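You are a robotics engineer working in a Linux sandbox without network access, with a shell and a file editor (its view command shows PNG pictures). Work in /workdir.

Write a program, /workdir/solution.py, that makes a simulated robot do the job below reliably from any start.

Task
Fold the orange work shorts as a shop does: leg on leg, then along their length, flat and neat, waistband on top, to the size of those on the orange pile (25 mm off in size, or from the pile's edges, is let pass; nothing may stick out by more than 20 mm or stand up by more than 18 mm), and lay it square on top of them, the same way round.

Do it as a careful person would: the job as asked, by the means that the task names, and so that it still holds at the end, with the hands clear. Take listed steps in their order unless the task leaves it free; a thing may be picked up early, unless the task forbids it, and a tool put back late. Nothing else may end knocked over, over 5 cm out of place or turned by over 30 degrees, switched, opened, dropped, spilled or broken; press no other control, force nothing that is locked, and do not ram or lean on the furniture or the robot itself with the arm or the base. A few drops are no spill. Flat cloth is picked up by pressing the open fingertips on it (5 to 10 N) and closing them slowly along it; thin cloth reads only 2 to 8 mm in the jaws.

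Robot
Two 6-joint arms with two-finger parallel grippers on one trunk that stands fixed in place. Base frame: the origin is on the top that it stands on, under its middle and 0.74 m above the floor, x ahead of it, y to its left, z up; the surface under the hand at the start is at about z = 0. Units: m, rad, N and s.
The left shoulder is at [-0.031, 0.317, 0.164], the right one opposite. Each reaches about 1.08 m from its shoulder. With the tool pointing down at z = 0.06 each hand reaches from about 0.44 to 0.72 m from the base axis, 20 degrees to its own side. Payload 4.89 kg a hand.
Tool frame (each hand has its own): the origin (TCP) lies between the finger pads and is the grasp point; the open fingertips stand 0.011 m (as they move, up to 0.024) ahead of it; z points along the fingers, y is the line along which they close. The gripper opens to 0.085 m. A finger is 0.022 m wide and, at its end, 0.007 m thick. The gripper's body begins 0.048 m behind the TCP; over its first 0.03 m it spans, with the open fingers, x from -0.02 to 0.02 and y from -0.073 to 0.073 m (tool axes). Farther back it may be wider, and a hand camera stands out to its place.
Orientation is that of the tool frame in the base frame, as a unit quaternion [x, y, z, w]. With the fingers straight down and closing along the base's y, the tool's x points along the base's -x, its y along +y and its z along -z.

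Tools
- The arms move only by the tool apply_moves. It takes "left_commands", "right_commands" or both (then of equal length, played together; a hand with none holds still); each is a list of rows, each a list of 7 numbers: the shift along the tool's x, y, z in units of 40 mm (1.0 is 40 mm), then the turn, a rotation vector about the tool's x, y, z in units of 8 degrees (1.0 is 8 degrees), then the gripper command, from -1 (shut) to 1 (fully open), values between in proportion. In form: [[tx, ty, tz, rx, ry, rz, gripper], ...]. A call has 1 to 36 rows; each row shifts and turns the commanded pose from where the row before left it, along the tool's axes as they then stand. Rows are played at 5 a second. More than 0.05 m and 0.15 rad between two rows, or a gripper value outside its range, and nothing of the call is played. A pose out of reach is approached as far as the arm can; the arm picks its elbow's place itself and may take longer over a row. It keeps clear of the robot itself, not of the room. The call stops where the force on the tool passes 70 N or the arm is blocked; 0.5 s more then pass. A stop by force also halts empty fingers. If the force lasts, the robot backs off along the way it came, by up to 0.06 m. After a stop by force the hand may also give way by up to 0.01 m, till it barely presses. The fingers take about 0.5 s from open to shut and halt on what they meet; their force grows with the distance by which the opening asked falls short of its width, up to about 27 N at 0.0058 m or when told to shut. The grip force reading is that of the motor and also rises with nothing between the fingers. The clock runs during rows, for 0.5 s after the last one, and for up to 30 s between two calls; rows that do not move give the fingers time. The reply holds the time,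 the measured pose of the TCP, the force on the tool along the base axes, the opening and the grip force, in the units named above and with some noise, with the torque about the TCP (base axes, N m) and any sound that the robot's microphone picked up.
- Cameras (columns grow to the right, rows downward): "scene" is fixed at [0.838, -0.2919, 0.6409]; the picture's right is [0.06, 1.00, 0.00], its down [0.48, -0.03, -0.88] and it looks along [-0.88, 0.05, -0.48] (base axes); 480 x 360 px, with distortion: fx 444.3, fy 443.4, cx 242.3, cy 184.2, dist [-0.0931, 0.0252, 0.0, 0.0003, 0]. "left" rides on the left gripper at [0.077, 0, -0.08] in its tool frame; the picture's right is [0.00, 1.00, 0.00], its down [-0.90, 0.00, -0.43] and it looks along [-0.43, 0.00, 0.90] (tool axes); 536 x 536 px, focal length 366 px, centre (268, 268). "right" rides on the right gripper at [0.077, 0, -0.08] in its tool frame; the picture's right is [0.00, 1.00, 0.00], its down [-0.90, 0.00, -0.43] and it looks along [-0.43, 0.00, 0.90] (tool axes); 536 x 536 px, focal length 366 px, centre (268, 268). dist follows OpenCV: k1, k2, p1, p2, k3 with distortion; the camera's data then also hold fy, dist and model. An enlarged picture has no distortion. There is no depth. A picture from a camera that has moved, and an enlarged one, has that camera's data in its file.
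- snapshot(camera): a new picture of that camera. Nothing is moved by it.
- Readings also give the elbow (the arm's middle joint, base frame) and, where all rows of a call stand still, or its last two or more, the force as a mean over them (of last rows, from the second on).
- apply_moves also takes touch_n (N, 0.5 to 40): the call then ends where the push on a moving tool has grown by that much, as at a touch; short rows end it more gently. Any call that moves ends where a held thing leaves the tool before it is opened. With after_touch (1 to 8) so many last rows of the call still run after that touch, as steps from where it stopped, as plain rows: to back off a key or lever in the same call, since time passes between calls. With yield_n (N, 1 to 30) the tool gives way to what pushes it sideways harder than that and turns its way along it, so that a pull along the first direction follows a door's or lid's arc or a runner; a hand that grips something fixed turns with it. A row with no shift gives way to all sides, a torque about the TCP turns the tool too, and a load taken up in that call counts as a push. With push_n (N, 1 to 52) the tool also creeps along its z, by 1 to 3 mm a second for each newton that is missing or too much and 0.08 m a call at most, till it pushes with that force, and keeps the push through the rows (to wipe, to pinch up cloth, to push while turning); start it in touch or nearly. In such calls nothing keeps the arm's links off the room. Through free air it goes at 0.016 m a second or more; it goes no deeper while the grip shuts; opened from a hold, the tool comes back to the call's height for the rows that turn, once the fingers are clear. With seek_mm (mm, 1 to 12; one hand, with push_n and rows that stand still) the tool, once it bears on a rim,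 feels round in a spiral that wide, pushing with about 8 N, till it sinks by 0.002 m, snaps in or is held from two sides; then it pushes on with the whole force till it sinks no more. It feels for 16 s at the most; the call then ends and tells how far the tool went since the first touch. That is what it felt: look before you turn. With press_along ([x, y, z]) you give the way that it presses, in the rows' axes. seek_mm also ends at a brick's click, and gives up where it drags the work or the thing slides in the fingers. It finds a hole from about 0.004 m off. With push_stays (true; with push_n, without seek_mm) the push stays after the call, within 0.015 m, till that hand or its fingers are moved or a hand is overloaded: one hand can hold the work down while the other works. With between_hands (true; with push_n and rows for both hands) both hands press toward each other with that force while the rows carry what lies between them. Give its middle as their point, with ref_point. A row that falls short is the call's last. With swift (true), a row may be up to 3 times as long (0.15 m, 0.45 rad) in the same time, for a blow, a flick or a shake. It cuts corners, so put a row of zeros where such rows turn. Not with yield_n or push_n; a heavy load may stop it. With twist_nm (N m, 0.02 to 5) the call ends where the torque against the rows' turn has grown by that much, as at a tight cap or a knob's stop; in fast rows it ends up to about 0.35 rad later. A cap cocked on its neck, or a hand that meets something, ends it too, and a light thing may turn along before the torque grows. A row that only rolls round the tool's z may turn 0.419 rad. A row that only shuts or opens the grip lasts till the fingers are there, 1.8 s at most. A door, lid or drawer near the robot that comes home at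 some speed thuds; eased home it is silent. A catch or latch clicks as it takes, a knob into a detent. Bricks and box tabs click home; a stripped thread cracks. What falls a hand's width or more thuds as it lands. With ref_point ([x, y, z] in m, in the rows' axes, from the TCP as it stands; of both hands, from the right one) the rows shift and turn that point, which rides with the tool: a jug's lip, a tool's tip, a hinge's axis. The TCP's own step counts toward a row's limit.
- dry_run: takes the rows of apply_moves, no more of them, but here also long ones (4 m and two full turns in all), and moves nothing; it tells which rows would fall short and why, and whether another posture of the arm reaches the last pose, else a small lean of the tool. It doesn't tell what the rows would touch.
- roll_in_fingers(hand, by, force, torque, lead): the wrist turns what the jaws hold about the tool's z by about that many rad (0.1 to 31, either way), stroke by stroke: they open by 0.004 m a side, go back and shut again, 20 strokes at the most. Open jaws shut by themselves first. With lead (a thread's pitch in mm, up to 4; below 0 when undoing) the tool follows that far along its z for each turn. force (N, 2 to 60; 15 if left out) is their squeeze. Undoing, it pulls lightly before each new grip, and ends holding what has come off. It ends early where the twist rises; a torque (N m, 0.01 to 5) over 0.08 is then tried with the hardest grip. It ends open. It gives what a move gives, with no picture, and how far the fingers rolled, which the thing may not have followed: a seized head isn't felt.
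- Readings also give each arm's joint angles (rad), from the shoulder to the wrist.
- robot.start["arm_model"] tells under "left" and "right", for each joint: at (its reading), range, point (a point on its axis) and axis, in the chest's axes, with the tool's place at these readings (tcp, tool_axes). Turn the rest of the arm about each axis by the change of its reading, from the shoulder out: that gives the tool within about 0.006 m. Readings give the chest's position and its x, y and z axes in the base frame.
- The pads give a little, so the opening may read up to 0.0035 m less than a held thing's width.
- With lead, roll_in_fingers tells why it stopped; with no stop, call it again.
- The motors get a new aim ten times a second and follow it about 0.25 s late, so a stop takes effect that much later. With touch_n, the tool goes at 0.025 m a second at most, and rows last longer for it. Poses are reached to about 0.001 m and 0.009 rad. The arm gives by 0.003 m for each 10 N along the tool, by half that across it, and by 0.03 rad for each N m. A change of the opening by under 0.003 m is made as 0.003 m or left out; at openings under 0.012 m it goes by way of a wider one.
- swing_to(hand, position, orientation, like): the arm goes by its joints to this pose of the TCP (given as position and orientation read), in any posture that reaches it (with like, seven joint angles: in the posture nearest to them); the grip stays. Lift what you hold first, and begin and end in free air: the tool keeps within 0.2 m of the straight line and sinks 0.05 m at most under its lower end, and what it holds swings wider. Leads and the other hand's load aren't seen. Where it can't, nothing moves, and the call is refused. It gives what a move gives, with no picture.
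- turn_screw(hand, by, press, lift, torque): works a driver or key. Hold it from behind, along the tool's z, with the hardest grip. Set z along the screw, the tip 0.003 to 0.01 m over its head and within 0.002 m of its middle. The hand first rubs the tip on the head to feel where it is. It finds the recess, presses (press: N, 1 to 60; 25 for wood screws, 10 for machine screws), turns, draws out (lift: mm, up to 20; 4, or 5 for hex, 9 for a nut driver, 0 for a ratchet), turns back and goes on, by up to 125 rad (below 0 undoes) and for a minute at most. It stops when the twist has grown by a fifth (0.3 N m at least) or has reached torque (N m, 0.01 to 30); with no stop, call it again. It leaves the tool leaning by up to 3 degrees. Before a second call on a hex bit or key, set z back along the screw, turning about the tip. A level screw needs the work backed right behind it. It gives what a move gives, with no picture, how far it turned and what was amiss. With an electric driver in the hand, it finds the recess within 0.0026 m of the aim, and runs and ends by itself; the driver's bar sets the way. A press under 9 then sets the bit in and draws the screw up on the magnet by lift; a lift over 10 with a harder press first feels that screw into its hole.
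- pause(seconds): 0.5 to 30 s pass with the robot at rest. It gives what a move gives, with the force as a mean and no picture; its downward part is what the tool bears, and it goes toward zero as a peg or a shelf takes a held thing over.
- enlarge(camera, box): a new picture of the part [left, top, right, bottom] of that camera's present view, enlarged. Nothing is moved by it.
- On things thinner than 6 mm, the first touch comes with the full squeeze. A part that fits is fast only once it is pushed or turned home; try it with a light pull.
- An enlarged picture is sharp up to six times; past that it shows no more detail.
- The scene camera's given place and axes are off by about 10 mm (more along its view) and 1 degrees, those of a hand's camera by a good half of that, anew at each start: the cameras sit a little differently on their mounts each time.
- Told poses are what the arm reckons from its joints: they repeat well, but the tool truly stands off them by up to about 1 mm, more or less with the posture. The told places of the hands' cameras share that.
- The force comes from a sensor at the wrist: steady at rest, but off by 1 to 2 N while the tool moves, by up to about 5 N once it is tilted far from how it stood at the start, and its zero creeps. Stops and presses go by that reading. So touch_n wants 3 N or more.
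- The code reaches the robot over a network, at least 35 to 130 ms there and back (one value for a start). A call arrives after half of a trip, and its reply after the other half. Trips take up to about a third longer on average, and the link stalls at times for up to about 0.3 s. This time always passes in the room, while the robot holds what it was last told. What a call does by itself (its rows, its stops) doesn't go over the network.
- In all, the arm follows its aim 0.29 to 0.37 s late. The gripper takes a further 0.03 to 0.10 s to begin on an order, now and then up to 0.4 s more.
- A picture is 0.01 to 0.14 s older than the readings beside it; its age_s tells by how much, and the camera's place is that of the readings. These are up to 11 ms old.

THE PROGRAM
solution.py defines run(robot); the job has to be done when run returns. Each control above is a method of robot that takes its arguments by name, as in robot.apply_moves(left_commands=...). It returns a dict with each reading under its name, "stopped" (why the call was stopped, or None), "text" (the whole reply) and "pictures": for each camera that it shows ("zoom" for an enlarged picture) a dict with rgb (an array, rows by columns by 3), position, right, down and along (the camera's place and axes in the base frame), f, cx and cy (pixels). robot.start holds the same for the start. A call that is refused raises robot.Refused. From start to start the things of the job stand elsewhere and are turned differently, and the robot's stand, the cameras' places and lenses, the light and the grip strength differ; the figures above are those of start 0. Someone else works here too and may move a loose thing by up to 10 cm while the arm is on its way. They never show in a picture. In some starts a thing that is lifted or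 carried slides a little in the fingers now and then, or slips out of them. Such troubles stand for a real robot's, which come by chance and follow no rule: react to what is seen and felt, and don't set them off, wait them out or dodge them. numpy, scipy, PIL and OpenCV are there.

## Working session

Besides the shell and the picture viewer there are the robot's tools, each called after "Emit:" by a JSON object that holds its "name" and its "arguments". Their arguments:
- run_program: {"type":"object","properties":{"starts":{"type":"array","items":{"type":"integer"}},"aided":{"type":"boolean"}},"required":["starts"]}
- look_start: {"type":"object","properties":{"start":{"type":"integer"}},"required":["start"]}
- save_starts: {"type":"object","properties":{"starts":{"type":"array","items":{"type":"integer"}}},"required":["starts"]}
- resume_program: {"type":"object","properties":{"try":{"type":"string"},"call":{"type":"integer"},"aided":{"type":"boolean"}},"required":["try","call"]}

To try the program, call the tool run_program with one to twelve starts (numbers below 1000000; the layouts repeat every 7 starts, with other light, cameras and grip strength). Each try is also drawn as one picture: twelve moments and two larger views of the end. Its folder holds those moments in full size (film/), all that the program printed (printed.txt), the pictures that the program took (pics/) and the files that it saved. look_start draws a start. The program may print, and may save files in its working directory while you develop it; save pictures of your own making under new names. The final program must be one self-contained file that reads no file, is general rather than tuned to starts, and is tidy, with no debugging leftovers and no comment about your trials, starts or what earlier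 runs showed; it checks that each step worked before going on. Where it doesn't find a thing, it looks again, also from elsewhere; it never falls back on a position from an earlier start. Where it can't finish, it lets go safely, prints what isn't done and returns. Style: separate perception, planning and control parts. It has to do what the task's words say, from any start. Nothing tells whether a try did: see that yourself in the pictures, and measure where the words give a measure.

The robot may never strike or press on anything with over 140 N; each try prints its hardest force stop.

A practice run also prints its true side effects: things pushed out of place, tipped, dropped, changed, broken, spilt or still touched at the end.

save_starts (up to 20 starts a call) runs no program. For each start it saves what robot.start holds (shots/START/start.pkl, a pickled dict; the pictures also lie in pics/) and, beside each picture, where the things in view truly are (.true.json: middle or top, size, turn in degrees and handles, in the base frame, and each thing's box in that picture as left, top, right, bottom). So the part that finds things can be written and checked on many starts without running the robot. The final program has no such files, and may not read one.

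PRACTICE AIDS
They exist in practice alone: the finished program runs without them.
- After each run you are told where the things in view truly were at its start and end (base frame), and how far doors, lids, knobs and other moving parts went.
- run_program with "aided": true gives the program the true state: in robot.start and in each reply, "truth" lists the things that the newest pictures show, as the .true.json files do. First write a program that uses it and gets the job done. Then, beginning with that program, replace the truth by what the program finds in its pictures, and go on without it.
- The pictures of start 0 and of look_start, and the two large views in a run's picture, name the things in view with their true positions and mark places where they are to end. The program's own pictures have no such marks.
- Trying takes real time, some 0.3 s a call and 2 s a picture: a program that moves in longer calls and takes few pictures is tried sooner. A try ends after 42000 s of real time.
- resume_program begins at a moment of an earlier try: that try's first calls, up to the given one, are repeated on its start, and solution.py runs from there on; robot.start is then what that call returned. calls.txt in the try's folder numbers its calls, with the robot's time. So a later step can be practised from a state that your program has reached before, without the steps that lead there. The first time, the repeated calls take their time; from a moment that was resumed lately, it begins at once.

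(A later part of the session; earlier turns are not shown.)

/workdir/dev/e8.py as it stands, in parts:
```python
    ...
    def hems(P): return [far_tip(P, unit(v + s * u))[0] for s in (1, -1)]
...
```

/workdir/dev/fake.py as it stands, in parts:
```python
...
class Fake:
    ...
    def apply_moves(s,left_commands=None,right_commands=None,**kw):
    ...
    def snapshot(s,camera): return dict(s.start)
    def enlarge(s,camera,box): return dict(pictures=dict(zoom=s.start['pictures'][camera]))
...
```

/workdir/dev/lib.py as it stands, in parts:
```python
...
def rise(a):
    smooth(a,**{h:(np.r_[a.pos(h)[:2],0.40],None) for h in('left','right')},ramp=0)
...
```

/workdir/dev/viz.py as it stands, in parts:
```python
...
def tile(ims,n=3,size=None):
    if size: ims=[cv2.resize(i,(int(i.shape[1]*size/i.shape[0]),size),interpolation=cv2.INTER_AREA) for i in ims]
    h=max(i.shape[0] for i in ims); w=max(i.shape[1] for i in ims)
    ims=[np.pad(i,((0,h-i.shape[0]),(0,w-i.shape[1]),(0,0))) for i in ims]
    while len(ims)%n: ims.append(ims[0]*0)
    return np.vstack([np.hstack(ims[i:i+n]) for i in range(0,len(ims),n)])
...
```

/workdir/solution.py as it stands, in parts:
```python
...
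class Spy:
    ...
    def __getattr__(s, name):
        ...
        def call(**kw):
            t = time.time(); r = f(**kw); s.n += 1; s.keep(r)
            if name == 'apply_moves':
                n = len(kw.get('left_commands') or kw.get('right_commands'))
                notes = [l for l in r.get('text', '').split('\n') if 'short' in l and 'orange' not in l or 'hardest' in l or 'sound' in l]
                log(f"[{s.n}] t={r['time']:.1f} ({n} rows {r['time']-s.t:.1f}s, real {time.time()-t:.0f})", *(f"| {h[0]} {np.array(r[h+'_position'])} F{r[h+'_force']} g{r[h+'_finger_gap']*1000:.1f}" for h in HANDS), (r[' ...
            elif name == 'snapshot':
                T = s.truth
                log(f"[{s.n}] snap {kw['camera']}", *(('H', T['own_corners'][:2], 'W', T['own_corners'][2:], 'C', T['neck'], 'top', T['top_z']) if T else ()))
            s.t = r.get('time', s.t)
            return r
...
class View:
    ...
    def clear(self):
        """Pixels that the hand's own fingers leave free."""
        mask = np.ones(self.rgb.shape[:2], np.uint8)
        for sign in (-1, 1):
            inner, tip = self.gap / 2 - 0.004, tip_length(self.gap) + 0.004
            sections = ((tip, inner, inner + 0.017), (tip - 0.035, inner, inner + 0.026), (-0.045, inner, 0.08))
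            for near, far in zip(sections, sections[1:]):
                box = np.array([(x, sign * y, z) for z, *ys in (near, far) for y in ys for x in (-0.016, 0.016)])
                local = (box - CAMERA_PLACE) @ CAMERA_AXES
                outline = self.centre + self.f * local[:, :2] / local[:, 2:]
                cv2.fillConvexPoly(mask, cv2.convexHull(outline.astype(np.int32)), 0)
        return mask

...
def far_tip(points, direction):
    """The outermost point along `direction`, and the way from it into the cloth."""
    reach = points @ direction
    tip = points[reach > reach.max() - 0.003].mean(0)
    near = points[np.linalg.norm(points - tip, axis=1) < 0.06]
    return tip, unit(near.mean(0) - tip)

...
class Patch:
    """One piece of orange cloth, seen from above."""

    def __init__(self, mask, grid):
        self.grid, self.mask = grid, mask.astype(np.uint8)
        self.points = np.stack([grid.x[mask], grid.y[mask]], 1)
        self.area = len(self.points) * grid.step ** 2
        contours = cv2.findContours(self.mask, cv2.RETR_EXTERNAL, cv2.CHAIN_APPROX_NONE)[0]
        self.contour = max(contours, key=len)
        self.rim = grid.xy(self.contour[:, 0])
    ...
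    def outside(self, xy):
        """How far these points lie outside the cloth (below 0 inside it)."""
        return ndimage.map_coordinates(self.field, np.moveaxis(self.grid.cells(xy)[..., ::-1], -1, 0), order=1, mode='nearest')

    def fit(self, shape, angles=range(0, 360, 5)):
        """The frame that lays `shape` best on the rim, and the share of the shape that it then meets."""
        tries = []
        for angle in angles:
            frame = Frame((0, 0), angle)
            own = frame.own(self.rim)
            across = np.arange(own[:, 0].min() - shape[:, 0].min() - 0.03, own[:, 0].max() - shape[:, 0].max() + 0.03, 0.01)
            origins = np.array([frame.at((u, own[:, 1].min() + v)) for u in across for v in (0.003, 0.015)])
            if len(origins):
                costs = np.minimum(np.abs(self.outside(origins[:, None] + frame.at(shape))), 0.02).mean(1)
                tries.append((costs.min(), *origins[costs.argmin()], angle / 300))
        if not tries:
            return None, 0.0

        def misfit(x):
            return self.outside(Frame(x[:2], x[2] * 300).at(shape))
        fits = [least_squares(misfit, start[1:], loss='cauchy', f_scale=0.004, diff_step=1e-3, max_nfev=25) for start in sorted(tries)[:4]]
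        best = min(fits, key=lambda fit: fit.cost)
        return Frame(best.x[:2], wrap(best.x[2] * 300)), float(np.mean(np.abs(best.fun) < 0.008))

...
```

View /workdir/runs/016_start79/film.png

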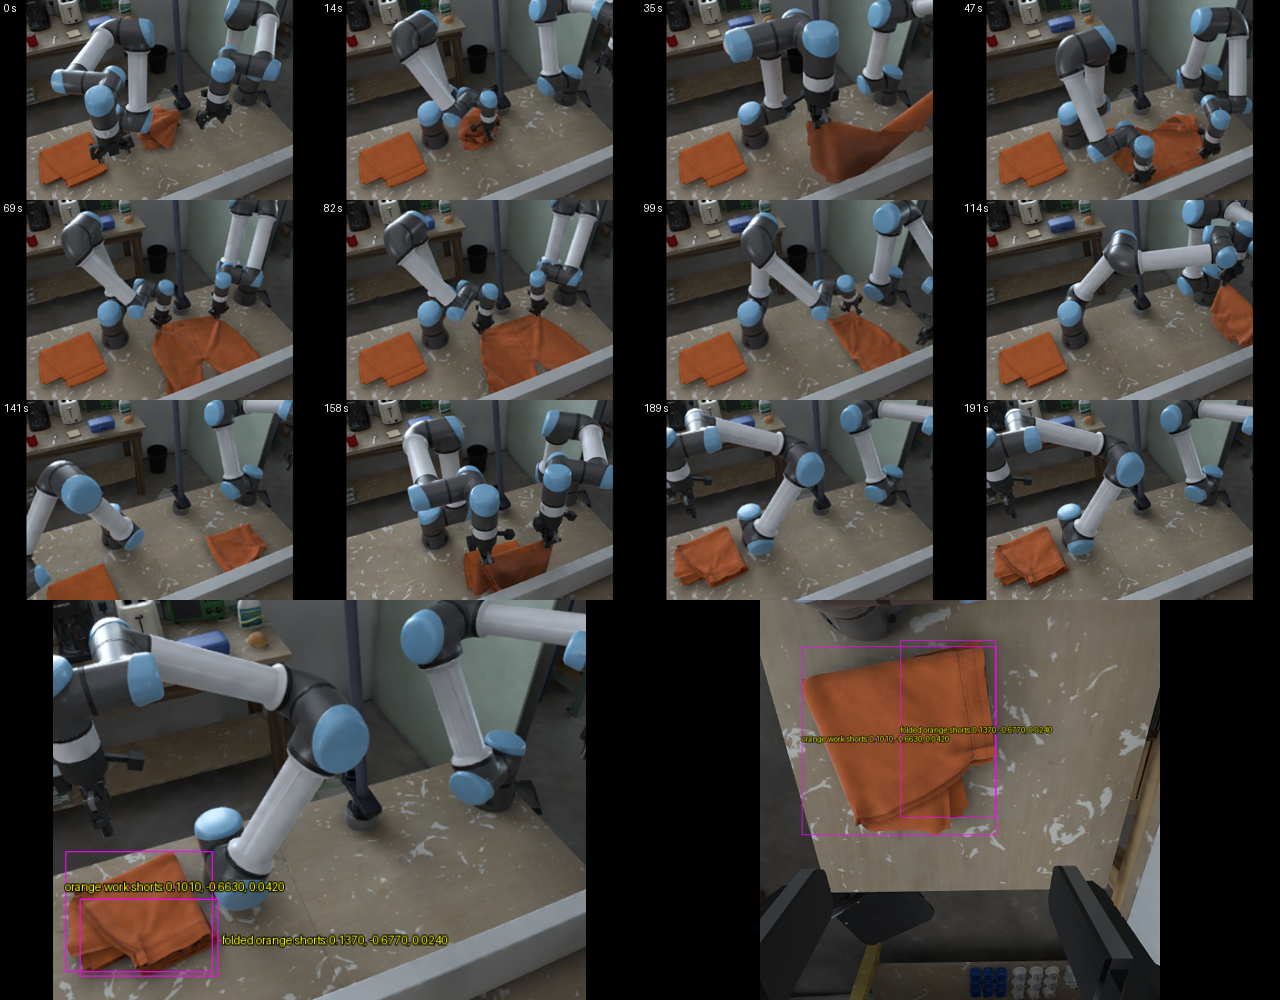

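```bash
mkdir -p /workdir/dev/m && cd /workdir/dev/m && cat > a_head.py <<'E'
"""Folds a pair of shorts as a shop does and lays them on the pile.

The shorts are untangled by their hem corners, laid flat by the waistband, folded leg on leg and then across.
Only the right arm reaches the pile, so it is slid between the arms for the laying and then back to its place.

Lengths are in metres and angles in degrees, in the base frame.
"""
import copy
from collections import namedtuple

import cv2
import numpy as np
from scipy import ndimage
from scipy.optimize import least_squares
from scipy.spatial.transform import Rotation

HANDS = ('left', 'right')
SIDE = {'left': 1, 'right': -1}
OTHER = {'left': 'right', 'right': 'left'}
OPEN = 0.085


class Mishap(Exception):
    """A step did not work, but the job can be taken up again."""


class Stuck(Exception):
    """The job cannot go on."""


# ---------------------------------------------------------------------------------------------------------------------
# Geometry
# ---------------------------------------------------------------------------------------------------------------------

def unit(vector):
    vector = np.asarray(vector, float)
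    return vector / max(np.linalg.norm(vector), 1e-9)


def bearing(vector):
    return float(np.degrees(np.arctan2(vector[1], vector[0])))


def heading(degrees):
    return np.array([np.cos(np.radians(degrees)), np.sin(np.radians(degrees))])


def left_of(vector):
    return np.array([-vector[1], vector[0]])


def wrap(degrees, period=360):
    return (degrees + period / 2) % period - period / 2


def resample(path, marks, moments):
    return np.stack([np.interp(moments, marks, column) for column in np.transpose(path)], 1)


def outline(*parts):
    """Points a centimetre apart on the line through these corners."""
    corners = np.concatenate(parts)
    run = np.r_[0, np.cumsum(np.linalg.norm(np.diff(corners, axis=0), axis=1))]
    return resample(corners, run, np.arange(0, run[-1], 0.01))


def tip_length(gap):
    """How far the fingertips stand ahead of the TCP at this opening."""
    return 0.024 - 0.0571 * (1 - np.sqrt(1 - (gap / 2 / 0.0571 - 0.109) ** 2))


class Frame:
    """Where a pair of shorts lies: u runs across from the centre seam, v from the waist edge toward the hems."""

    def __init__(self, origin, angle):
        self.origin, self.angle = np.array(origin, float), float(angle)
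        self.v = heading(angle)
        self.u = left_of(self.v)

    def at(self, uv):
        return self.origin + np.asarray(uv, float) @ np.array([self.u, self.v])

    def own(self, xy):
        return (np.asarray(xy, float) - self.origin) @ np.array([self.u, self.v]).T


# The garment in its own (u, v): the side seam when it lies flat, and the outline when it is folded.
SEAM = np.array([(0.181, 0), (0.183, 0.036), (0.211, 0.086), (0.242, 0.15), (0.263, 0.22), (0.271, 0.28),
                 (0.286, 0.32), (0.29, 0.48)])
CROTCH = 0.286
WAIST_SHAPE = outline(SEAM[3::-1] * (-1, 1), SEAM[:4])
BODY_SHAPE = outline(SEAM[6::-1] * (-1, 1), SEAM[:7])
FOLDED_SHAPE = outline([(0, 0.266), (0, 0), (0.19, 0), (0.19, 0.04), (0.205, 0.066), (0.284, 0.066), (0.3, 0.076),
                        (0.3, 0.226), (0.266, 0.266), (0, 0.266)])
FOLDED_SIZE = np.array([0.307, 0.268])
PILE_HEIGHT = 0.032


def half_width(v):
    return np.interp(v, SEAM[:, 1], SEAM[:, 0])


def middle(folded):
    return folded.at(FOLDED_SIZE / 2)


def folded_about(xy, angle):
    """The frame of folded shorts that have their middle at `xy`."""
    return Frame(xy - middle(Frame((0, 0), angle)), angle)


E
cat > b_see.py <<'E'
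# ---------------------------------------------------------------------------------------------------------------------
# Perception
# ---------------------------------------------------------------------------------------------------------------------

CAMERA_PLACE = np.array([0.077, 0, -0.08])
CAMERA_AXES = np.array([[0, 1, 0], [-0.903, 0, -0.43], [-0.43, 0, 0.903]]).T


def orange(rgb):
    """Pixels of orange cloth: clearly redder than the bench, whatever the light's cast."""
    red, green, blue = np.log(cv2.GaussianBlur(rgb, (0, 0), 0.7).astype(np.float32) + 3).transpose(2, 0, 1)
    redness = red - green - 0.3 * (green - blue)
    plain = (redness < 0.3) & (red > np.log(50))
    return (redness > (np.median(redness[plain]) if plain.any() else 0.08) + 0.21) & (red > np.log(30))


class View:
    """One picture of a hand camera, with its place in the base frame."""

    def __init__(self, picture, hand, gap):
        self.rgb, self.hand, self.gap = picture['rgb'], hand, gap
        self.focal, self.centre = float(picture['f']), np.array([picture['cx'], picture['cy']], float)
        self.origin = np.array(picture['position'], float)
        self.axes = np.array([picture['right'], picture['down'], picture['along']], float).T

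    def corrected(self, error):
        """The same picture with the camera shifted and turned on its mount."""
        view = copy.copy(self)
        view.origin = self.origin + self.axes @ error[:3]
        view.axes = self.axes @ Rotation.from_rotvec(error[3:]).as_matrix()
        return view

    def pixels(self, points):
        local = (np.asarray(points, float) - self.origin) @ self.axes
        return self.centre + self.focal * local[..., :2] / np.maximum(local[..., 2:], 1e-3)

    def on_bench(self, pixels):
        flat = (np.asarray(pixels, float) - self.centre) / self.focal
        rays = np.concatenate([flat, np.ones_like(flat[..., :1])], -1) @ self.axes.T
        return self.origin - rays * self.origin[2] / rays[..., 2:]

    def clear(self):
        """Pixels that the hand's own fingers leave free."""
        mask = np.ones(self.rgb.shape[:2], np.uint8)
        inner, tip = self.gap / 2 - 0.004, tip_length(self.gap) + 0.004
        sections = ((tip, inner, inner + 0.017), (tip - 0.035, inner, inner + 0.026), (-0.045, inner, 0.08))
        for sign in (-1, 1):
            for ends in zip(sections, sections[1:]):
                box = np.array([(x, sign * y, z) for z, *ys in ends for y in ys for x in (-0.016, 0.016)])
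                local = (box - CAMERA_PLACE) @ CAMERA_AXES
                corners = self.centre + self.focal * local[:, :2] / local[:, 2:]
                cv2.fillConvexPoly(mask, cv2.convexHull(corners.astype(np.int32)), 0)
        return mask


class Grid:
    """A level map of a part of the bench; rows run along x and columns along y."""

    def __init__(self, x0, x1, y0, y1, step):
        self.corner, self.step = np.array([x0, y0]), step
        self.x, self.y = np.meshgrid(np.arange(x0, x1, step), np.arange(y0, y1, step), indexing='ij')

    def sample(self, view, image, z=0.0):
        uv = (view.pixels(np.stack([self.x, self.y, np.full_like(self.x, z)], -1)) - 0.5).astype(np.float32)
        return cv2.remap(image, uv[..., 0], uv[..., 1], cv2.INTER_LINEAR)

    def xy(self, cells):
        return self.corner + self.step * np.asarray(cells, float)[..., ::-1]

    def cells(self, xy):
        return ((np.asarray(xy, float)[..., :2] - self.corner) / self.step)[..., ::-1]


BETWEEN_ARMS = Grid(-0.1, 0.6, -0.5, 0.56, 0.002)
RIGHT_WING = Grid(-0.2, 0.57, -1.04, 0.1, 0.002)


def grain_matches(views):
    """Spots of the bench's grain that two views share: pairs of (the view's index, their pixels in it)."""
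    grid = Grid(0.12, 0.55, -0.9, 0.55, 0.0015)
    half, reach = 14, 18
    maps, valid = [], []
    for view in views:
        flat = grid.sample(view, cv2.cvtColor(view.rgb, cv2.COLOR_RGB2GRAY).astype(np.float32))
        maps.append(cv2.GaussianBlur(flat, (0, 0), 1.0) - cv2.GaussianBlur(flat, (0, 0), 8))
        bare = view.clear() & ~cv2.dilate(orange(view.rgb).astype(np.uint8), np.ones((15, 15), np.uint8))
        inside = cv2.erode(grid.sample(view, bare * 255) // 255, np.ones((2 * half + 5,) * 2, np.uint8))
        border = half + reach + 1
        valid.append(np.pad(inside[border:-border, border:-border], border))

    def window(image, spot, radius):
        return image[spot[1] - radius:spot[1] + radius + 1, spot[0] - radius:spot[0] + radius + 1]

    def summit(before, top, after):
        return 0.5 * (before - after) / (before - 2 * top + after)

    matches = []
    for i, j in zip(*np.tril_indices(len(views), -1)):
        spots = cv2.goodFeaturesToTrack(maps[i], 40, 0.05, 20, mask=valid[i] & valid[j], blockSize=9)
        here, there = [], []
        for spot in [] if spots is None else spots.reshape(-1, 2).astype(int):
            score = cv2.matchTemplate(window(maps[j], spot, half + reach), window(maps[i], spot, half),
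                                      cv2.TM_CCOEFF_NORMED)
            _, best, _, (u, v) = cv2.minMaxLoc(score)
            if best > 0.8 and min(u, v) > 0 and max(u, v) < 2 * reach:
                here.append(spot)
                there.append(spot - reach + (u + summit(*score[v, u - 1:u + 2]), v + summit(*score[v - 1:v + 2, u])))
        if here:
            matches.append([(k, views[k].pixels(np.c_[grid.xy(cells), np.zeros(len(cells))]))
                            for k, cells in ((i, here), (j, there))])
    return matches


def mount_errors(views):
    """How each hand camera sits off its told place, such that all views agree about the bench's grain."""
    matches = grain_matches(views)
    likely = np.tile([0.004] * 3 + [0.008] * 3, 2)

    def errors(x):
        return dict(zip(HANDS, (x * likely).reshape(2, 6)))

    def misfit(x):
        true = [view.corrected(errors(x)[view.hand]) for view in views]
        gaps = [(true[i].on_bench(a) - true[j].on_bench(b))[:, :2].ravel() / 0.001 for (i, a), (j, b) in matches]
        return np.concatenate(gaps + [x])

    return errors(least_squares(misfit, np.zeros(12), loss='soft_l1').x)


class Patch:
    """One piece of orange cloth, seen from above."""

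    def __init__(self, mask, grid):
        self.grid = grid
        self.points = np.stack([grid.x[mask], grid.y[mask]], 1)
        self.area = len(self.points) * grid.step ** 2
        self.contour = max(cv2.findContours(mask.astype(np.uint8), cv2.RETR_EXTERNAL, cv2.CHAIN_APPROX_NONE)[0],
                           key=len)
        self.rim = grid.xy(self.contour[:, 0])
        self.field = grid.step * (ndimage.distance_transform_edt(~mask) - ndimage.distance_transform_edt(mask))

    def outside(self, xy):
        """How far these points lie outside the cloth (below 0 inside it)."""
        places = np.moveaxis(self.grid.cells(xy)[..., ::-1], -1, 0)
        return ndimage.map_coordinates(self.field, places, order=1, mode='nearest')

    def span(self, frame, u=None, v=None):
        """From where to where the cloth reaches on the line with this u, or with this v."""
        own = frame.own(self.points)
        line = own[np.abs(own[:, 0] - u) < 0.004, 1] if v is None else own[np.abs(own[:, 1] - v) < 0.004, 0]
        return np.array([line.min(), line.max()]) if len(line) else np.zeros(2)

    def bounds(self, frame):
        """The least and the greatest (u, v) of the cloth."""
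        own = frame.own(self.rim)
        return own.min(0), own.max(0)

    def fit(self, shape, angles):
        """The frame that lays `shape` best on the rim, and the share of the shape that it then meets."""
        guesses = []
        for angle in angles:
            frame = Frame((0, 0), angle)
            least, most = self.bounds(frame)
            ends = sorted((least[0] - shape[:, 0].min(), most[0] - shape[:, 0].max()))
            origins = np.array([frame.at((u, least[1] + v)) for u in np.arange(ends[0] - 0.03, ends[1] + 0.03, 0.01)
                                for v in (0.003, 0.015)])
            costs = np.minimum(np.abs(self.outside(origins[:, None] + frame.at(shape))), 0.02).mean(1)
            guesses.append((costs.min(), *origins[costs.argmin()], angle))

        def misfit(x):
            return self.outside(Frame(x[:2] - 1, x[2] * 300 - 360).at(shape))

        fits = [least_squares(misfit, (x + 1, y + 1, (angle + 360) / 300), loss='cauchy', f_scale=0.004,
                              diff_step=5e-4, max_nfev=25) for _, x, y, angle in sorted(guesses)[:4]]
        best = min(fits, key=lambda fit: fit.cost)
        return Frame(best.x[:2] - 1, best.x[2] * 300 - 360), float(np.mean(np.abs(best.fun) < 0.008))

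    def crotch(self, frame):
        """The v of the notch between the legs, or None."""
        hull = np.sort(cv2.convexHull(self.contour, returnPoints=False), axis=0)
        notches = cv2.convexityDefects(self.contour, hull)
        for _, _, deepest, depth in [] if notches is None else notches[:, 0]:
            u, v = frame.own(self.rim[deepest])
            if depth / 256 * self.grid.step > 0.1 and abs(u) < 0.07 and 0.2 < v < 0.36:
                return v
        return None


def patches(views, z, grid=BETWEEN_ARMS):
    """The pieces of cloth at height `z`, largest first: what looks orange in every view that shows it."""
    seen, bare = np.zeros((2, *grid.x.shape), bool)
    for view in views:
        layers = grid.sample(view, np.dstack([view.clear(), orange(view.rgb)]).astype(np.uint8) * 255, z)
        shown = layers[..., 0] == 255
        seen |= shown
        bare |= shown & (layers[..., 1] < 128)
    cloth = cv2.morphologyEx((seen & ~bare).astype(np.uint8), cv2.MORPH_OPEN, np.ones((3, 3), np.uint8))
    _, labels, stats, _ = cv2.connectedComponentsWithStats(cloth)
    areas = stats[1:, cv2.CC_STAT_AREA] * grid.step ** 2
    return [Patch(labels == 1 + i, grid) for i in np.argsort(-areas) if areas[i] > 0.004]


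def far_tip(patch, direction):
    """The outermost point along `direction`, and the way from it into the cloth."""
    reach = patch.points @ direction
    tip = patch.points[reach > reach.max() - 0.003].mean(0)
    near = patch.points[np.linalg.norm(patch.points - tip, axis=1) < 0.06]
    return tip, unit(near.mean(0) - tip)


def free_waist(patch):
    """The frame of the shorts if the waistband lies open and across the bench, else None."""
    frame, match = patch.fit(WAIST_SHAPE, [*range(-45, 46, 5), *range(135, 226, 5)])
    crotch = patch.crotch(frame)
    if crotch is None:
        return frame if match > 0.7 else None
    return frame if match > 0.5 and crotch > CROTCH - 0.03 else None


def lying_flat(patch):
    """The frame of shorts that lie with the waistband toward the robot, and by how much they miss their outline."""
    frame, _ = patch.fit(BODY_SHAPE, range(-30, 31, 5))
    crotch = patch.crotch(frame)
    if crotch is None or np.linalg.norm(frame.origin - (0.1, 0)) > 0.05 or abs(frame.angle) > 10:
        return frame, np.inf
    lacks = [half_width(v) - patch.span(frame, v=v) * (-1, 1) for v in (0.025, 0.15, 0.22, 0.28, 0.34)]
    return frame, max(np.max(lacks), CROTCH - crotch)


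def along_centre_fold(patch, rough):
    """The frame of shorts that lie leg on leg: u = 0 on the centre fold and v = 0 on the waist edge."""
    vs = np.linspace(0.03, 0.23, 8)
    slope, offset = np.polyfit(vs, [patch.span(rough, v=v)[0] for v in vs], 1)
    frame = Frame(rough.at((offset, 0)), bearing(rough.v + slope * rough.u))
    waist = np.mean([patch.span(frame, u=u)[0] for u in (0.03, 0.07, 0.11, 0.14)])
    return Frame(frame.at((0, waist)), frame.angle)


def legs_aligned(patch, frame):
    """Whether the outline is that of one half of the shorts."""
    excess = [patch.span(frame, v=v)[1] - half_width(v) for v in (0.15, 0.22, 0.28, 0.34)]
    least, most = patch.bounds(frame)
    return min(excess) > -0.025 and max(excess) < 0.035 and least[0] > -0.025 and abs(most[1] - SEAM[-1, 1]) < 0.04


def folded_to_size(patch, frame):
    """Whether the outline is that of the shorts on the pile."""
    least, most = patch.bounds(frame)
    return np.all(np.abs(most - least - FOLDED_SIZE) < 0.024) and least.min() > -0.018


def overhang(patch, pile):
    """How far the cloth reaches over the pile's edges."""
    least, most = patch.bounds(pile)
    return max(*-least, *(most - FOLDED_SIZE))


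def best_pile(views):
    """The frame of the piece that looks most like the pile, and how well it matches."""
    pieces = [patch for patch in patches(views, PILE_HEIGHT - 0.006, RIGHT_WING) if patch.area > 0.04]
    fits = [patch.fit(FOLDED_SHAPE, range(140, 221, 5)) for patch in pieces]
    return max(fits, key=lambda fit: fit[1], default=(None, 0.0))


E
cat > c_plan.py <<'E'
# ---------------------------------------------------------------------------------------------------------------------
# Planning
# ---------------------------------------------------------------------------------------------------------------------

ARM_BASE = {hand: np.array([0.06, 0.42 * SIDE[hand]]) for hand in HANDS}
FOLDING_PLACE = Frame((0.235, 0.3), -90)
LANE_X = 0.345
EDGE_BITE = 0.026
CROSS_FOLD = 0.264

Grip = namedtuple('Grip', 'xy yaw gap z lean', defaults=(0.0, (0, 0)))


def pose(xy=None, z=None, yaw=None, lean=None, gap=None):
    """A waypoint of the fingertips, [x, y, z, yaw, lean x, lean y, gap]; what is left out stays as it was.

    The fingers point down and the camera looks toward `yaw`; `lean` swings the fingers toward +x and +y.
    """
    parts = zip((xy, z, yaw, lean, gap), (2, 1, 1, 2, 1))
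    return np.concatenate([np.full(n, np.nan) if part is None else np.ravel(part)[:n] for part, n in parts])


def abreast(x, y, z, half, **rest):
    """A waypoint for each hand, `half` to either side of (x, y)."""
    return {hand: pose((x, y + SIDE[hand] * half), z, **rest) for hand in HANDS}


def chain(*steps):
    return {hand: [step[hand] for step in steps] for hand in steps[0]}


def inward_yaw(hand):
    return -90 * SIDE[hand]


def roomy(hand, xy, lean=(0, 0)):
    """The lean, changed as far as needed to keep the wrist off the bench's far wall and off the arm's own base."""
    lean = np.array(lean, float)
    if xy[0] > 0.5:
        lean[0] = max(lean[0], min(22, (xy[0] - 0.5) * 450))
    wrist = np.array(xy) - 0.27 * np.sin(np.radians(lean)) - ARM_BASE[hand]
    return lean - unit(wrist) * np.degrees(max(0, 0.285 - np.linalg.norm(wrist)) / 0.27)


def edge_grip(edge, inward, yaw, bite, z=-0.001, lean=(0, 0)):
    """One finger beside the cloth's edge and the other `bite` inside it, so that all plies are taken."""
    gap = bite + 0.016
    return Grip(edge + (bite - gap / 2) * inward, yaw + wrap(bearing(inward) + 90 - yaw, 180), gap, z, lean)


def tip_grip(hand, tip, inward):
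    yaw = inward_yaw(hand) + wrap(bearing(inward) - inward_yaw(hand))
    return Grip(tip + 0.022 * inward, yaw, 0.055)


def heap_grip(patch, aim):
    """The hand and the grip that take tangled shorts as near to `aim` as the fingers find cloth under them."""
    depth = -patch.outside(patch.points)
    inner = patch.points[depth >= min(0.033, depth.max())]
    spot = inner[np.argmin(np.linalg.norm(inner - aim, axis=1))]
    hand = 'right' if spot[1] < 0.1 else 'left'
    return hand, Grip(spot, inward_yaw(hand), OPEN, 0.003 if patch.area < 0.07 else 0.0)


def closing(grip):
    """Down onto the cloth and slowly shut; a slight to and fro frees the plies from the bench."""
    down = [pose(z=grip.z + height) for height in (0.03, 0.01, 0, 0)]
    shut = [pose(grip.xy + 0.0015 * sway * heading(grip.yaw), gap=grip.gap * share)
            for share, sway in ((0.75, 1), (0.5, -1), (0.25, 1), (0, -1))]
    return down + shut + [pose(grip.xy)]


def opening(xy, z, away, gap):
    """Open at height `z`, draw the fingers out by `away` and rise."""
    return [pose(z=z + 0.004), pose(z=z, gap=gap / 2), pose(gap=gap), pose(), pose(xy + away / 2, z + 0.002),
            pose(xy + away, z + 0.01), pose(z=z + 0.04), pose(z=z + 0.075)]


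def trail_paths(holder, xy, long):
    """One hand hangs the shorts up and trails them to its side, so that their far end comes to lie between the arms.

    The other hand makes room and then comes back to look at that end.
    """
    side, watcher = SIDE[holder], OTHER[holder]
    if long:
        course = [(0.32, 0, 0.73, 35), (0.33, 0.14, 0.665, 25), (0.4, 0.72, 0.236, 0)]
    else:
        course = [(0.33, 0.03, 0.68, 25), (0.35, 0.075, 0.56, 15), (0.41, 0.56, 0.2, 0)]
    lift = pose(0.4 * np.array(xy) + (0.2, 0.06 * side), 0.28 + 0.3 * max(0, xy[1] * side - 0.2), lean=(0, 0))
    aside = pose((0.36, -0.35 * side), 0.41, inward_yaw(watcher), (0, 0), OPEN)
    return {holder: [lift] + [pose((x, y * side), z, inward_yaw(holder), (0, -lean * side)) for x, y, z, lean in course],
            watcher: [aside, pose(), pose(), pose((0.36, 0), 0.35)]}


def hanging_length(hand_place, tip):
    """The length of cloth from a hand that trails it to its far end on the bench."""
    return np.linalg.norm(hand_place[:2] - tip) + 0.5 * hand_place[2]


def hem_lift(holder):
    """From a trail whose far end the other hand has taken, to both hands level above the far side of the bench."""
    side = SIDE[holder]
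    return {holder: [pose((0.4, 0.55 * side), 0.43), pose((0.49, 0.27 * side), 0.52, inward_yaw(holder))],
            OTHER[holder]: [pose((0.4, 0.02 * side), 0.28), pose((0.49, -0.27 * side), 0.52, 90 * side, (0, 0))]}


def hem_lay(half):
    """Lays shorts that hang by their hems with the waistband at the far side."""
    return chain(abreast(0.53, 0, 0.476, half), abreast(0.52, 0, 0.406, half), abreast(0.21, 0, 0.236, half),
                 abreast(0.17, 0, 0.176, 0.2))


def waist_grips(patch, frame):
    """An edge grip on each end of the waistband."""
    ends = np.clip(patch.span(frame, v=0.025), -0.185, 0.185)
    grips = {}
    for hand in HANDS:
        side = SIDE[hand] * np.sign(frame.u[1])
        grips[hand] = edge_grip(frame.at((ends[int(side > 0)], 0.027)), -side * frame.u, 0, 0.022)
    return grips


def waist_lift(grips, twist):
    """Hangs the shorts by the waistband while the hands turn by `twist`, which rolls the band over with the legs."""
    half = np.linalg.norm(grips['left'].xy - grips['right'].xy) / 2 - 0.015
    return {hand: [pose(grip.xy - (0, 0.015 * SIDE[hand]), 0.1),
                   pose((0.45, SIDE[hand] * half), 0.53, -SIDE[hand] * twist, (0, 0))] for hand, grip in grips.items()}


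def waist_lay(half, twist):
    """Draws the hanging shorts toward the robot while lowering them, so that the legs come to lie flat."""
    high = chain(abreast(0.545, -0.005, 0.5, half), abreast(0.55, -0.005, 0.44, half),
                 abreast(0.33, -0.005, 0.245, half))
    return {hand: high[hand] + [pose((0.135, SIDE[hand] * half - 0.005), 0.016, -SIDE[hand] * twist,
                                     (0, 10 * SIDE[hand]))] for hand in HANDS}


def leg_fold(patch, frame):
    """Grips on the right side seam, and the arcs that carry it onto the left one."""
    grips, arcs = {}, {}
    for hand, v, yaw, lean, last_lean in (('right', 0.1, 180, -2, 22), ('left', 0.38, 0, 5, -30)):
        least, most = patch.span(frame, v=v)
        grips[hand] = edge_grip(frame.at((least, v)), frame.u, yaw, EDGE_BITE, lean=(lean, 0))
        start, goal = frame.at((least + EDGE_BITE, v)), frame.at((most - EDGE_BITE - 0.003, v))
        height = 0.425 * np.linalg.norm(goal - start)
        arcs[hand] = [pose(start + (goal - start) * (1 - np.cos(t)) / 2, 0.014 + height * np.sin(t),
                           lean=(lean, last_lean * t / np.pi)) for t in np.linspace(0, np.pi, 9)[1:]]
    return grips, arcs


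def cross_fold_grips(patch, frame):
    """Grips at both ends of the line on which the legs are to fold under."""
    hip = patch.span(frame, v=CROSS_FOLD)[1]
    return {hand: Grip(frame.at((u, CROSS_FOLD)), bearing(frame.u), 0.06, 0.001)
            for hand, u in (('right', 0.028), ('left', hip - 0.025))}


def packet_grips(patch, frame):
    """Edge grips at both ends of the cross fold."""
    hip = patch.span(frame, v=patch.bounds(frame)[1][1] - 0.04)[1]
    return {hand: edge_grip(frame.at((u, patch.span(frame, u=u)[1])), -frame.v, 0, 0.04, z=0.001)
            for hand, u in (('left', 0.028), ('right', hip - 0.033))}


def hang_and_lay(grips, inner, size, target, level):
    """Two moves for shorts held on the cross fold, `inner` at the centre fold: up and round, then down onto `target`.

    The hands lead as they sink, so the legs come to lie below and the waistband on top.
    """
    outer = OTHER[inner]
    line = grips[outer].xy - grips[inner].xy
    half = np.linalg.norm(line) / 2 + 0.001
    first = bearing(line)
    last = first + wrap(bearing(target.u) - first)

    def bar(xy, z, angle, tilt=0):
        ends = {inner: -heading(angle), outer: heading(angle)}
        return {hand: pose(xy + half * end, z, angle, roomy(hand, xy + half * end, tilt * target.v - 3 * end))
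                for hand, end in ends.items()}

    u, v = (FOLDED_SIZE - size) / 2 + (0.028 + half, size[1] - 0.027)
    start, hang = (grips[inner].xy + grips[outer].xy) / 2, target.at((u, v - size[1] + 0.03))
    half_way = np.minimum((start + hang) / 2, (0.4, np.inf))
    up = chain({hand: pose(z=0.15) for hand in HANDS}, bar(start, 0.32, first),
               bar(half_way, 0.34, (first + last) / 2), bar(hang, level + size[1] + 0.03, last))
    down = chain(bar(target.at((u, v - size[1])), level + size[1] - 0.02, last),
                 bar(target.at((u, v - size[1] / 2)), level + size[1] / 2 + 0.015, last),
                 bar(target.at((u, v)), level + 0.02, last, -20))
    return up, down


def parking_place(packet):
    """Where the pile is to stand for the laying: beside the folded shorts and in reach of both hands."""
    return folded_about(np.array([LANE_X + 0.015, min(-0.14, packet.points[:, 1].min() - 0.2)]), 180)


def next_leg(pile, goal):
    """Where the next push is to leave the pile, or None at the goal. It passes the right arm's base in a lane."""
    (x, y), (goal_x, goal_y) = middle(pile), middle(goal)
    if abs(y - goal_y) < 0.03:
        return None if abs(x - goal_x) < 0.025 or min(x, goal_x) > LANE_X - 0.02 else goal
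    if x < LANE_X - 0.03:
        return folded_about(np.array([LANE_X + 0.01, y + (LANE_X - x) * slant(pile)]), 180)
    lane_x = max(goal_x, LANE_X - 0.01)
    return folded_about(np.array([lane_x, goal_y + (lane_x - goal_x) * slant(goal)]), 180)


def slant(pile):
    """The drift along y for each metre along x while the pile is pushed from its own angle to square, or back."""
    return np.tan(np.radians(wrap(pile.angle - 180) / 2))


def push_paths(pile, goal):
    """The open fingers of the right hand go down beside the pile, push it to `goal` and rise: three paths."""
    shift = pile.own(middle(goal)) - FOLDED_SIZE / 2
    axis = np.argmax(np.abs(shift))
    way = np.eye(2)[axis] * np.sign(shift[axis])
    contact = FOLDED_SIZE / 2 - way * (FOLDED_SIZE / 2 + 0.016)

    def at(share, back, z):
        frame = folded_about(middle(pile) + share * (middle(goal) - middle(pile)),
                             pile.angle + share * wrap(goal.angle - pile.angle))
        xy = frame.at(contact - back * way)
        lean = (8 if axis == 0 else 4) * (frame.at(way) - frame.origin)
        return pose(xy, z, wrap(frame.angle - 180) - 90 * (axis == 0), roomy('right', xy, lean), OPEN)

    return ([at(0, 0.02, z) for z in (0.2, 0.07, 0.03, 0.007)], [at(share, 0, 0.007) for share in np.linspace(0, 1, 6)],
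            [pose(), pose(), at(1, 0.012, 0.01), at(1, 0.02, 0.04), at(1, 0.02, 0.1), pose(z=0.2)])


def clearing_grip(pieces, pile):
    """A grip of the left hand on shorts that lie untidily on or beside the pile."""
    points = np.concatenate([piece.points[piece.outside(piece.points) < -0.02] for piece in pieces])
    off_pile = np.max(np.abs(pile.own(points) - FOLDED_SIZE / 2) - FOLDED_SIZE / 2, axis=1) > 0.05
    points = points[off_pile & (points[:, 1] > -0.2) & (points[:, 0] > 0.15) & (points[:, 0] < 0.5)]
    if len(points):
        return Grip(points[np.argmin(np.linalg.norm(points - (0.36, 0.1), axis=1))], 0, OPEN, 0.002)
    return Grip(middle(pile), 0, OPEN, PILE_HEIGHT + 0.003)


E
cat > d_move.py <<'E'
# ---------------------------------------------------------------------------------------------------------------------
# Control
# ---------------------------------------------------------------------------------------------------------------------

def tool_axes(yaw, lean):
    upright = Rotation.from_euler('z', yaw, degrees=True).as_matrix() @ np.diag([-1.0, 1.0, -1.0])
    return Rotation.from_rotvec([lean[1], -lean[0], 0], degrees=True).as_matrix() @ upright


def tip_offset(axes, gap):
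    """From the TCP to the middle between the fingertips, at the height of their lowest edge."""
    return tip_length(gap) * axes[:, 2] - [0, 0, 0.011 * abs(axes[2, 0]) + gap / 2 * abs(axes[2, 1])]


class Arms:
    """Turns waypoints into rows of apply_moves and keeps the latest readings."""

    def __init__(self, robot):
        self.robot, self.reading = robot, robot.start
        self.aim = {}
        for hand in HANDS:
            self.take_aim(hand, self.gap(hand))

    def position(self, hand):
        return np.array(self.reading[hand + '_position'], float)

    def axes(self, hand):
        return Rotation.from_quat(self.reading[hand + '_orientation']).as_matrix()

    def gap(self, hand):
        return float(self.reading[hand + '_finger_gap'])

    def take_aim(self, hand, gap):
        """Makes the measured pose the last waypoint; the joints tell how far round the wrist is."""
        axes, joints = self.axes(hand), self.reading[hand + '_joint angles']
        lean = unit(axes[:2, 2]) * np.degrees(np.arccos(np.clip(-axes[2, 2], -1, 1)))
        yaw = bearing(-(tool_axes(0, lean) @ np.diag([-1.0, 1.0, -1.0])).T @ axes[:, 0])
        by_joints = SIDE[hand] * np.degrees(joints[-1] - joints[0])
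        tip = self.position(hand) + tip_offset(axes, gap)
        self.aim[hand] = pose(tip, tip[2], by_joints + wrap(yaw - by_joints), lean, gap)

    def fill(self, hand, waypoints):
        filled = [self.aim[hand]]
        for waypoint in np.atleast_2d(waypoints):
            filled.append(np.where(np.isnan(waypoint), filled[-1], waypoint))
        return np.array(filled)

    def move(self, paths, speed, then=None, **options):
        """The hands pass their waypoints together, easing in and out of `speed`; the rows `then` follow."""
        paths = {hand: self.fill(hand, path) for hand, path in paths.items()}
        stride = speed / 5
        steps = np.diff(list(paths.values()), axis=1)
        rows_needed = np.maximum(np.linalg.norm(steps[..., :3], axis=2) / stride,
                                 np.linalg.norm(steps[..., 3:6], axis=2) / min(200 * stride, 22))
        marks = np.r_[0, np.cumsum(np.maximum(rows_needed.max(0), 1e-3))]
        pace = np.r_[0.5, np.ones(max(0, int(np.ceil(marks[-1])) - 1)), 0.5]
        moments = np.cumsum(pace) * marks[-1] / pace.sum()
        then = then or {}
        still = [pose()] * max(map(len, then.values()), default=0)
        return self.play({hand: [*resample(path, marks, moments), *then.get(hand, still)]
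                          for hand, path in paths.items()}, **options)

    def play(self, paths, **options):
        """One row for each waypoint, more where a step is too long. Returns why the hands stopped short, or None."""
        paths = {hand: self.fill(hand, path) for hand, path in paths.items()}
        steps = np.diff(list(paths.values()), axis=1)
        sizes = np.maximum(np.linalg.norm(steps[..., :3], axis=2) / 0.13, np.linalg.norm(steps[..., 3:6], axis=2) / 23)
        marks = np.r_[0, np.cumsum(np.floor(sizes.max(0)) + 1)]
        paths = {hand: resample(path, marks, np.arange(1, marks[-1] + 1)) for hand, path in paths.items()}
        for first in range(0, int(marks[-1]), 36):
            trouble = self.send({hand: path[first:first + 36] for hand, path in paths.items()}, options)
            if trouble:
                return trouble
        return None

    def send(self, paths, options):
        rows = {hand + '_commands': self.rows(hand, path) for hand, path in paths.items()}
        every = np.concatenate(list(rows.values()))
        if np.linalg.norm(every[:, :3], axis=1).max() > 1.24 or np.linalg.norm(every[:, 3:6], axis=1).max() > 1.07:
            options = dict(options, swift=True)
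        try:
            self.reading = self.robot.apply_moves(**rows, **options)
        except self.robot.Refused as refusal:
            return f'a move was refused ({refusal})'
        trouble = self.reading['stopped']
        for hand, path in paths.items():
            self.aim[hand] = goal = path[-1]
            tip = self.position(hand) + tip_offset(self.axes(hand), goal[6])
            if self.reading['stopped'] or np.linalg.norm(tip - goal[:3]) > 0.012:
                self.take_aim(hand, goal[6])
                trouble = trouble or f'the {hand} hand fell short'
        return trouble

    def rows(self, hand, waypoints):
        place, axes = self.position(hand), self.axes(hand)
        rows = []
        for waypoint in waypoints:
            goal = tool_axes(waypoint[3], waypoint[4:6])
            tcp = waypoint[:3] - tip_offset(goal, waypoint[6])
            turn = Rotation.from_matrix(axes.T @ goal).as_rotvec(degrees=True)
            grip = np.clip(2 * waypoint[6] / OPEN - 1, -1, 1)
            rows.append([*(axes.T @ (tcp - place) / 0.04).tolist(), *(turn / 8).tolist(), float(grip)])
            place, axes = tcp, goal
        return rows


class Hands(Arms):
    """Handles cloth, and raises a Mishap where a move is cut short or a hand loses its hold."""

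    def holds(self, hand):
        return self.aim[hand][6] == 0 and self.gap(hand) > 0.0008

    def check_holds(self):
        for hand in HANDS:
            if self.aim[hand][6] == 0 and not self.holds(hand):
                raise Mishap(f'the cloth left the {hand} hand')

    def go(self, paths, speed, then=None):
        trouble = self.move(paths, speed, then)
        if trouble:
            raise Mishap(trouble)

    def carry(self, paths, speed, then=None):
        self.go(paths, speed, then)
        self.check_holds()

    def pinch(self, grips, via=None):
        """Takes the cloth; a hand that comes up empty tries again, wider open and pressing harder."""
        via = via or {}
        for _ in range(3):
            self.go({hand: [*via.get(hand, []), pose(grip.xy, grip.z + 0.062, grip.yaw, roomy(hand, grip.xy, grip.lean),
                                                     grip.gap)] for hand, grip in grips.items()},
                    0.5, then={hand: closing(grip) for hand, grip in grips.items()})
            grips = {hand: grip._replace(gap=min(grip.gap + 0.012, OPEN), z=grip.z - 0.002)
                     for hand, grip in grips.items() if not self.holds(hand)}
            if not grips:
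                return
            via = {}
        raise Mishap('the fingers found no cloth')

    def stretch(self, most, force):
        """Draws the hands apart until the cloth is taut, and returns half the distance between them."""
        def line():
            return self.aim['left'][:3] - self.aim['right'][:3]

        step = unit(line()) * max(most - np.linalg.norm(line()), 0.002) / 2
        goals = {hand: self.aim[hand][:3] + SIDE[hand] * step for hand in HANDS}
        self.move({hand: pose(goal, goal[2]) for hand, goal in goals.items()}, 0.12, touch_n=force)
        self.check_holds()
        return np.linalg.norm(line()) / 2

    def shake(self):
        self.play({hand: [pose(self.aim[hand][:2] - (back, 0)) for back in [0.04, 0.04, 0, 0] * 2 + [0]]
                   for hand in HANDS})
        self.check_holds()

    def let_go(self, z, away, gap):
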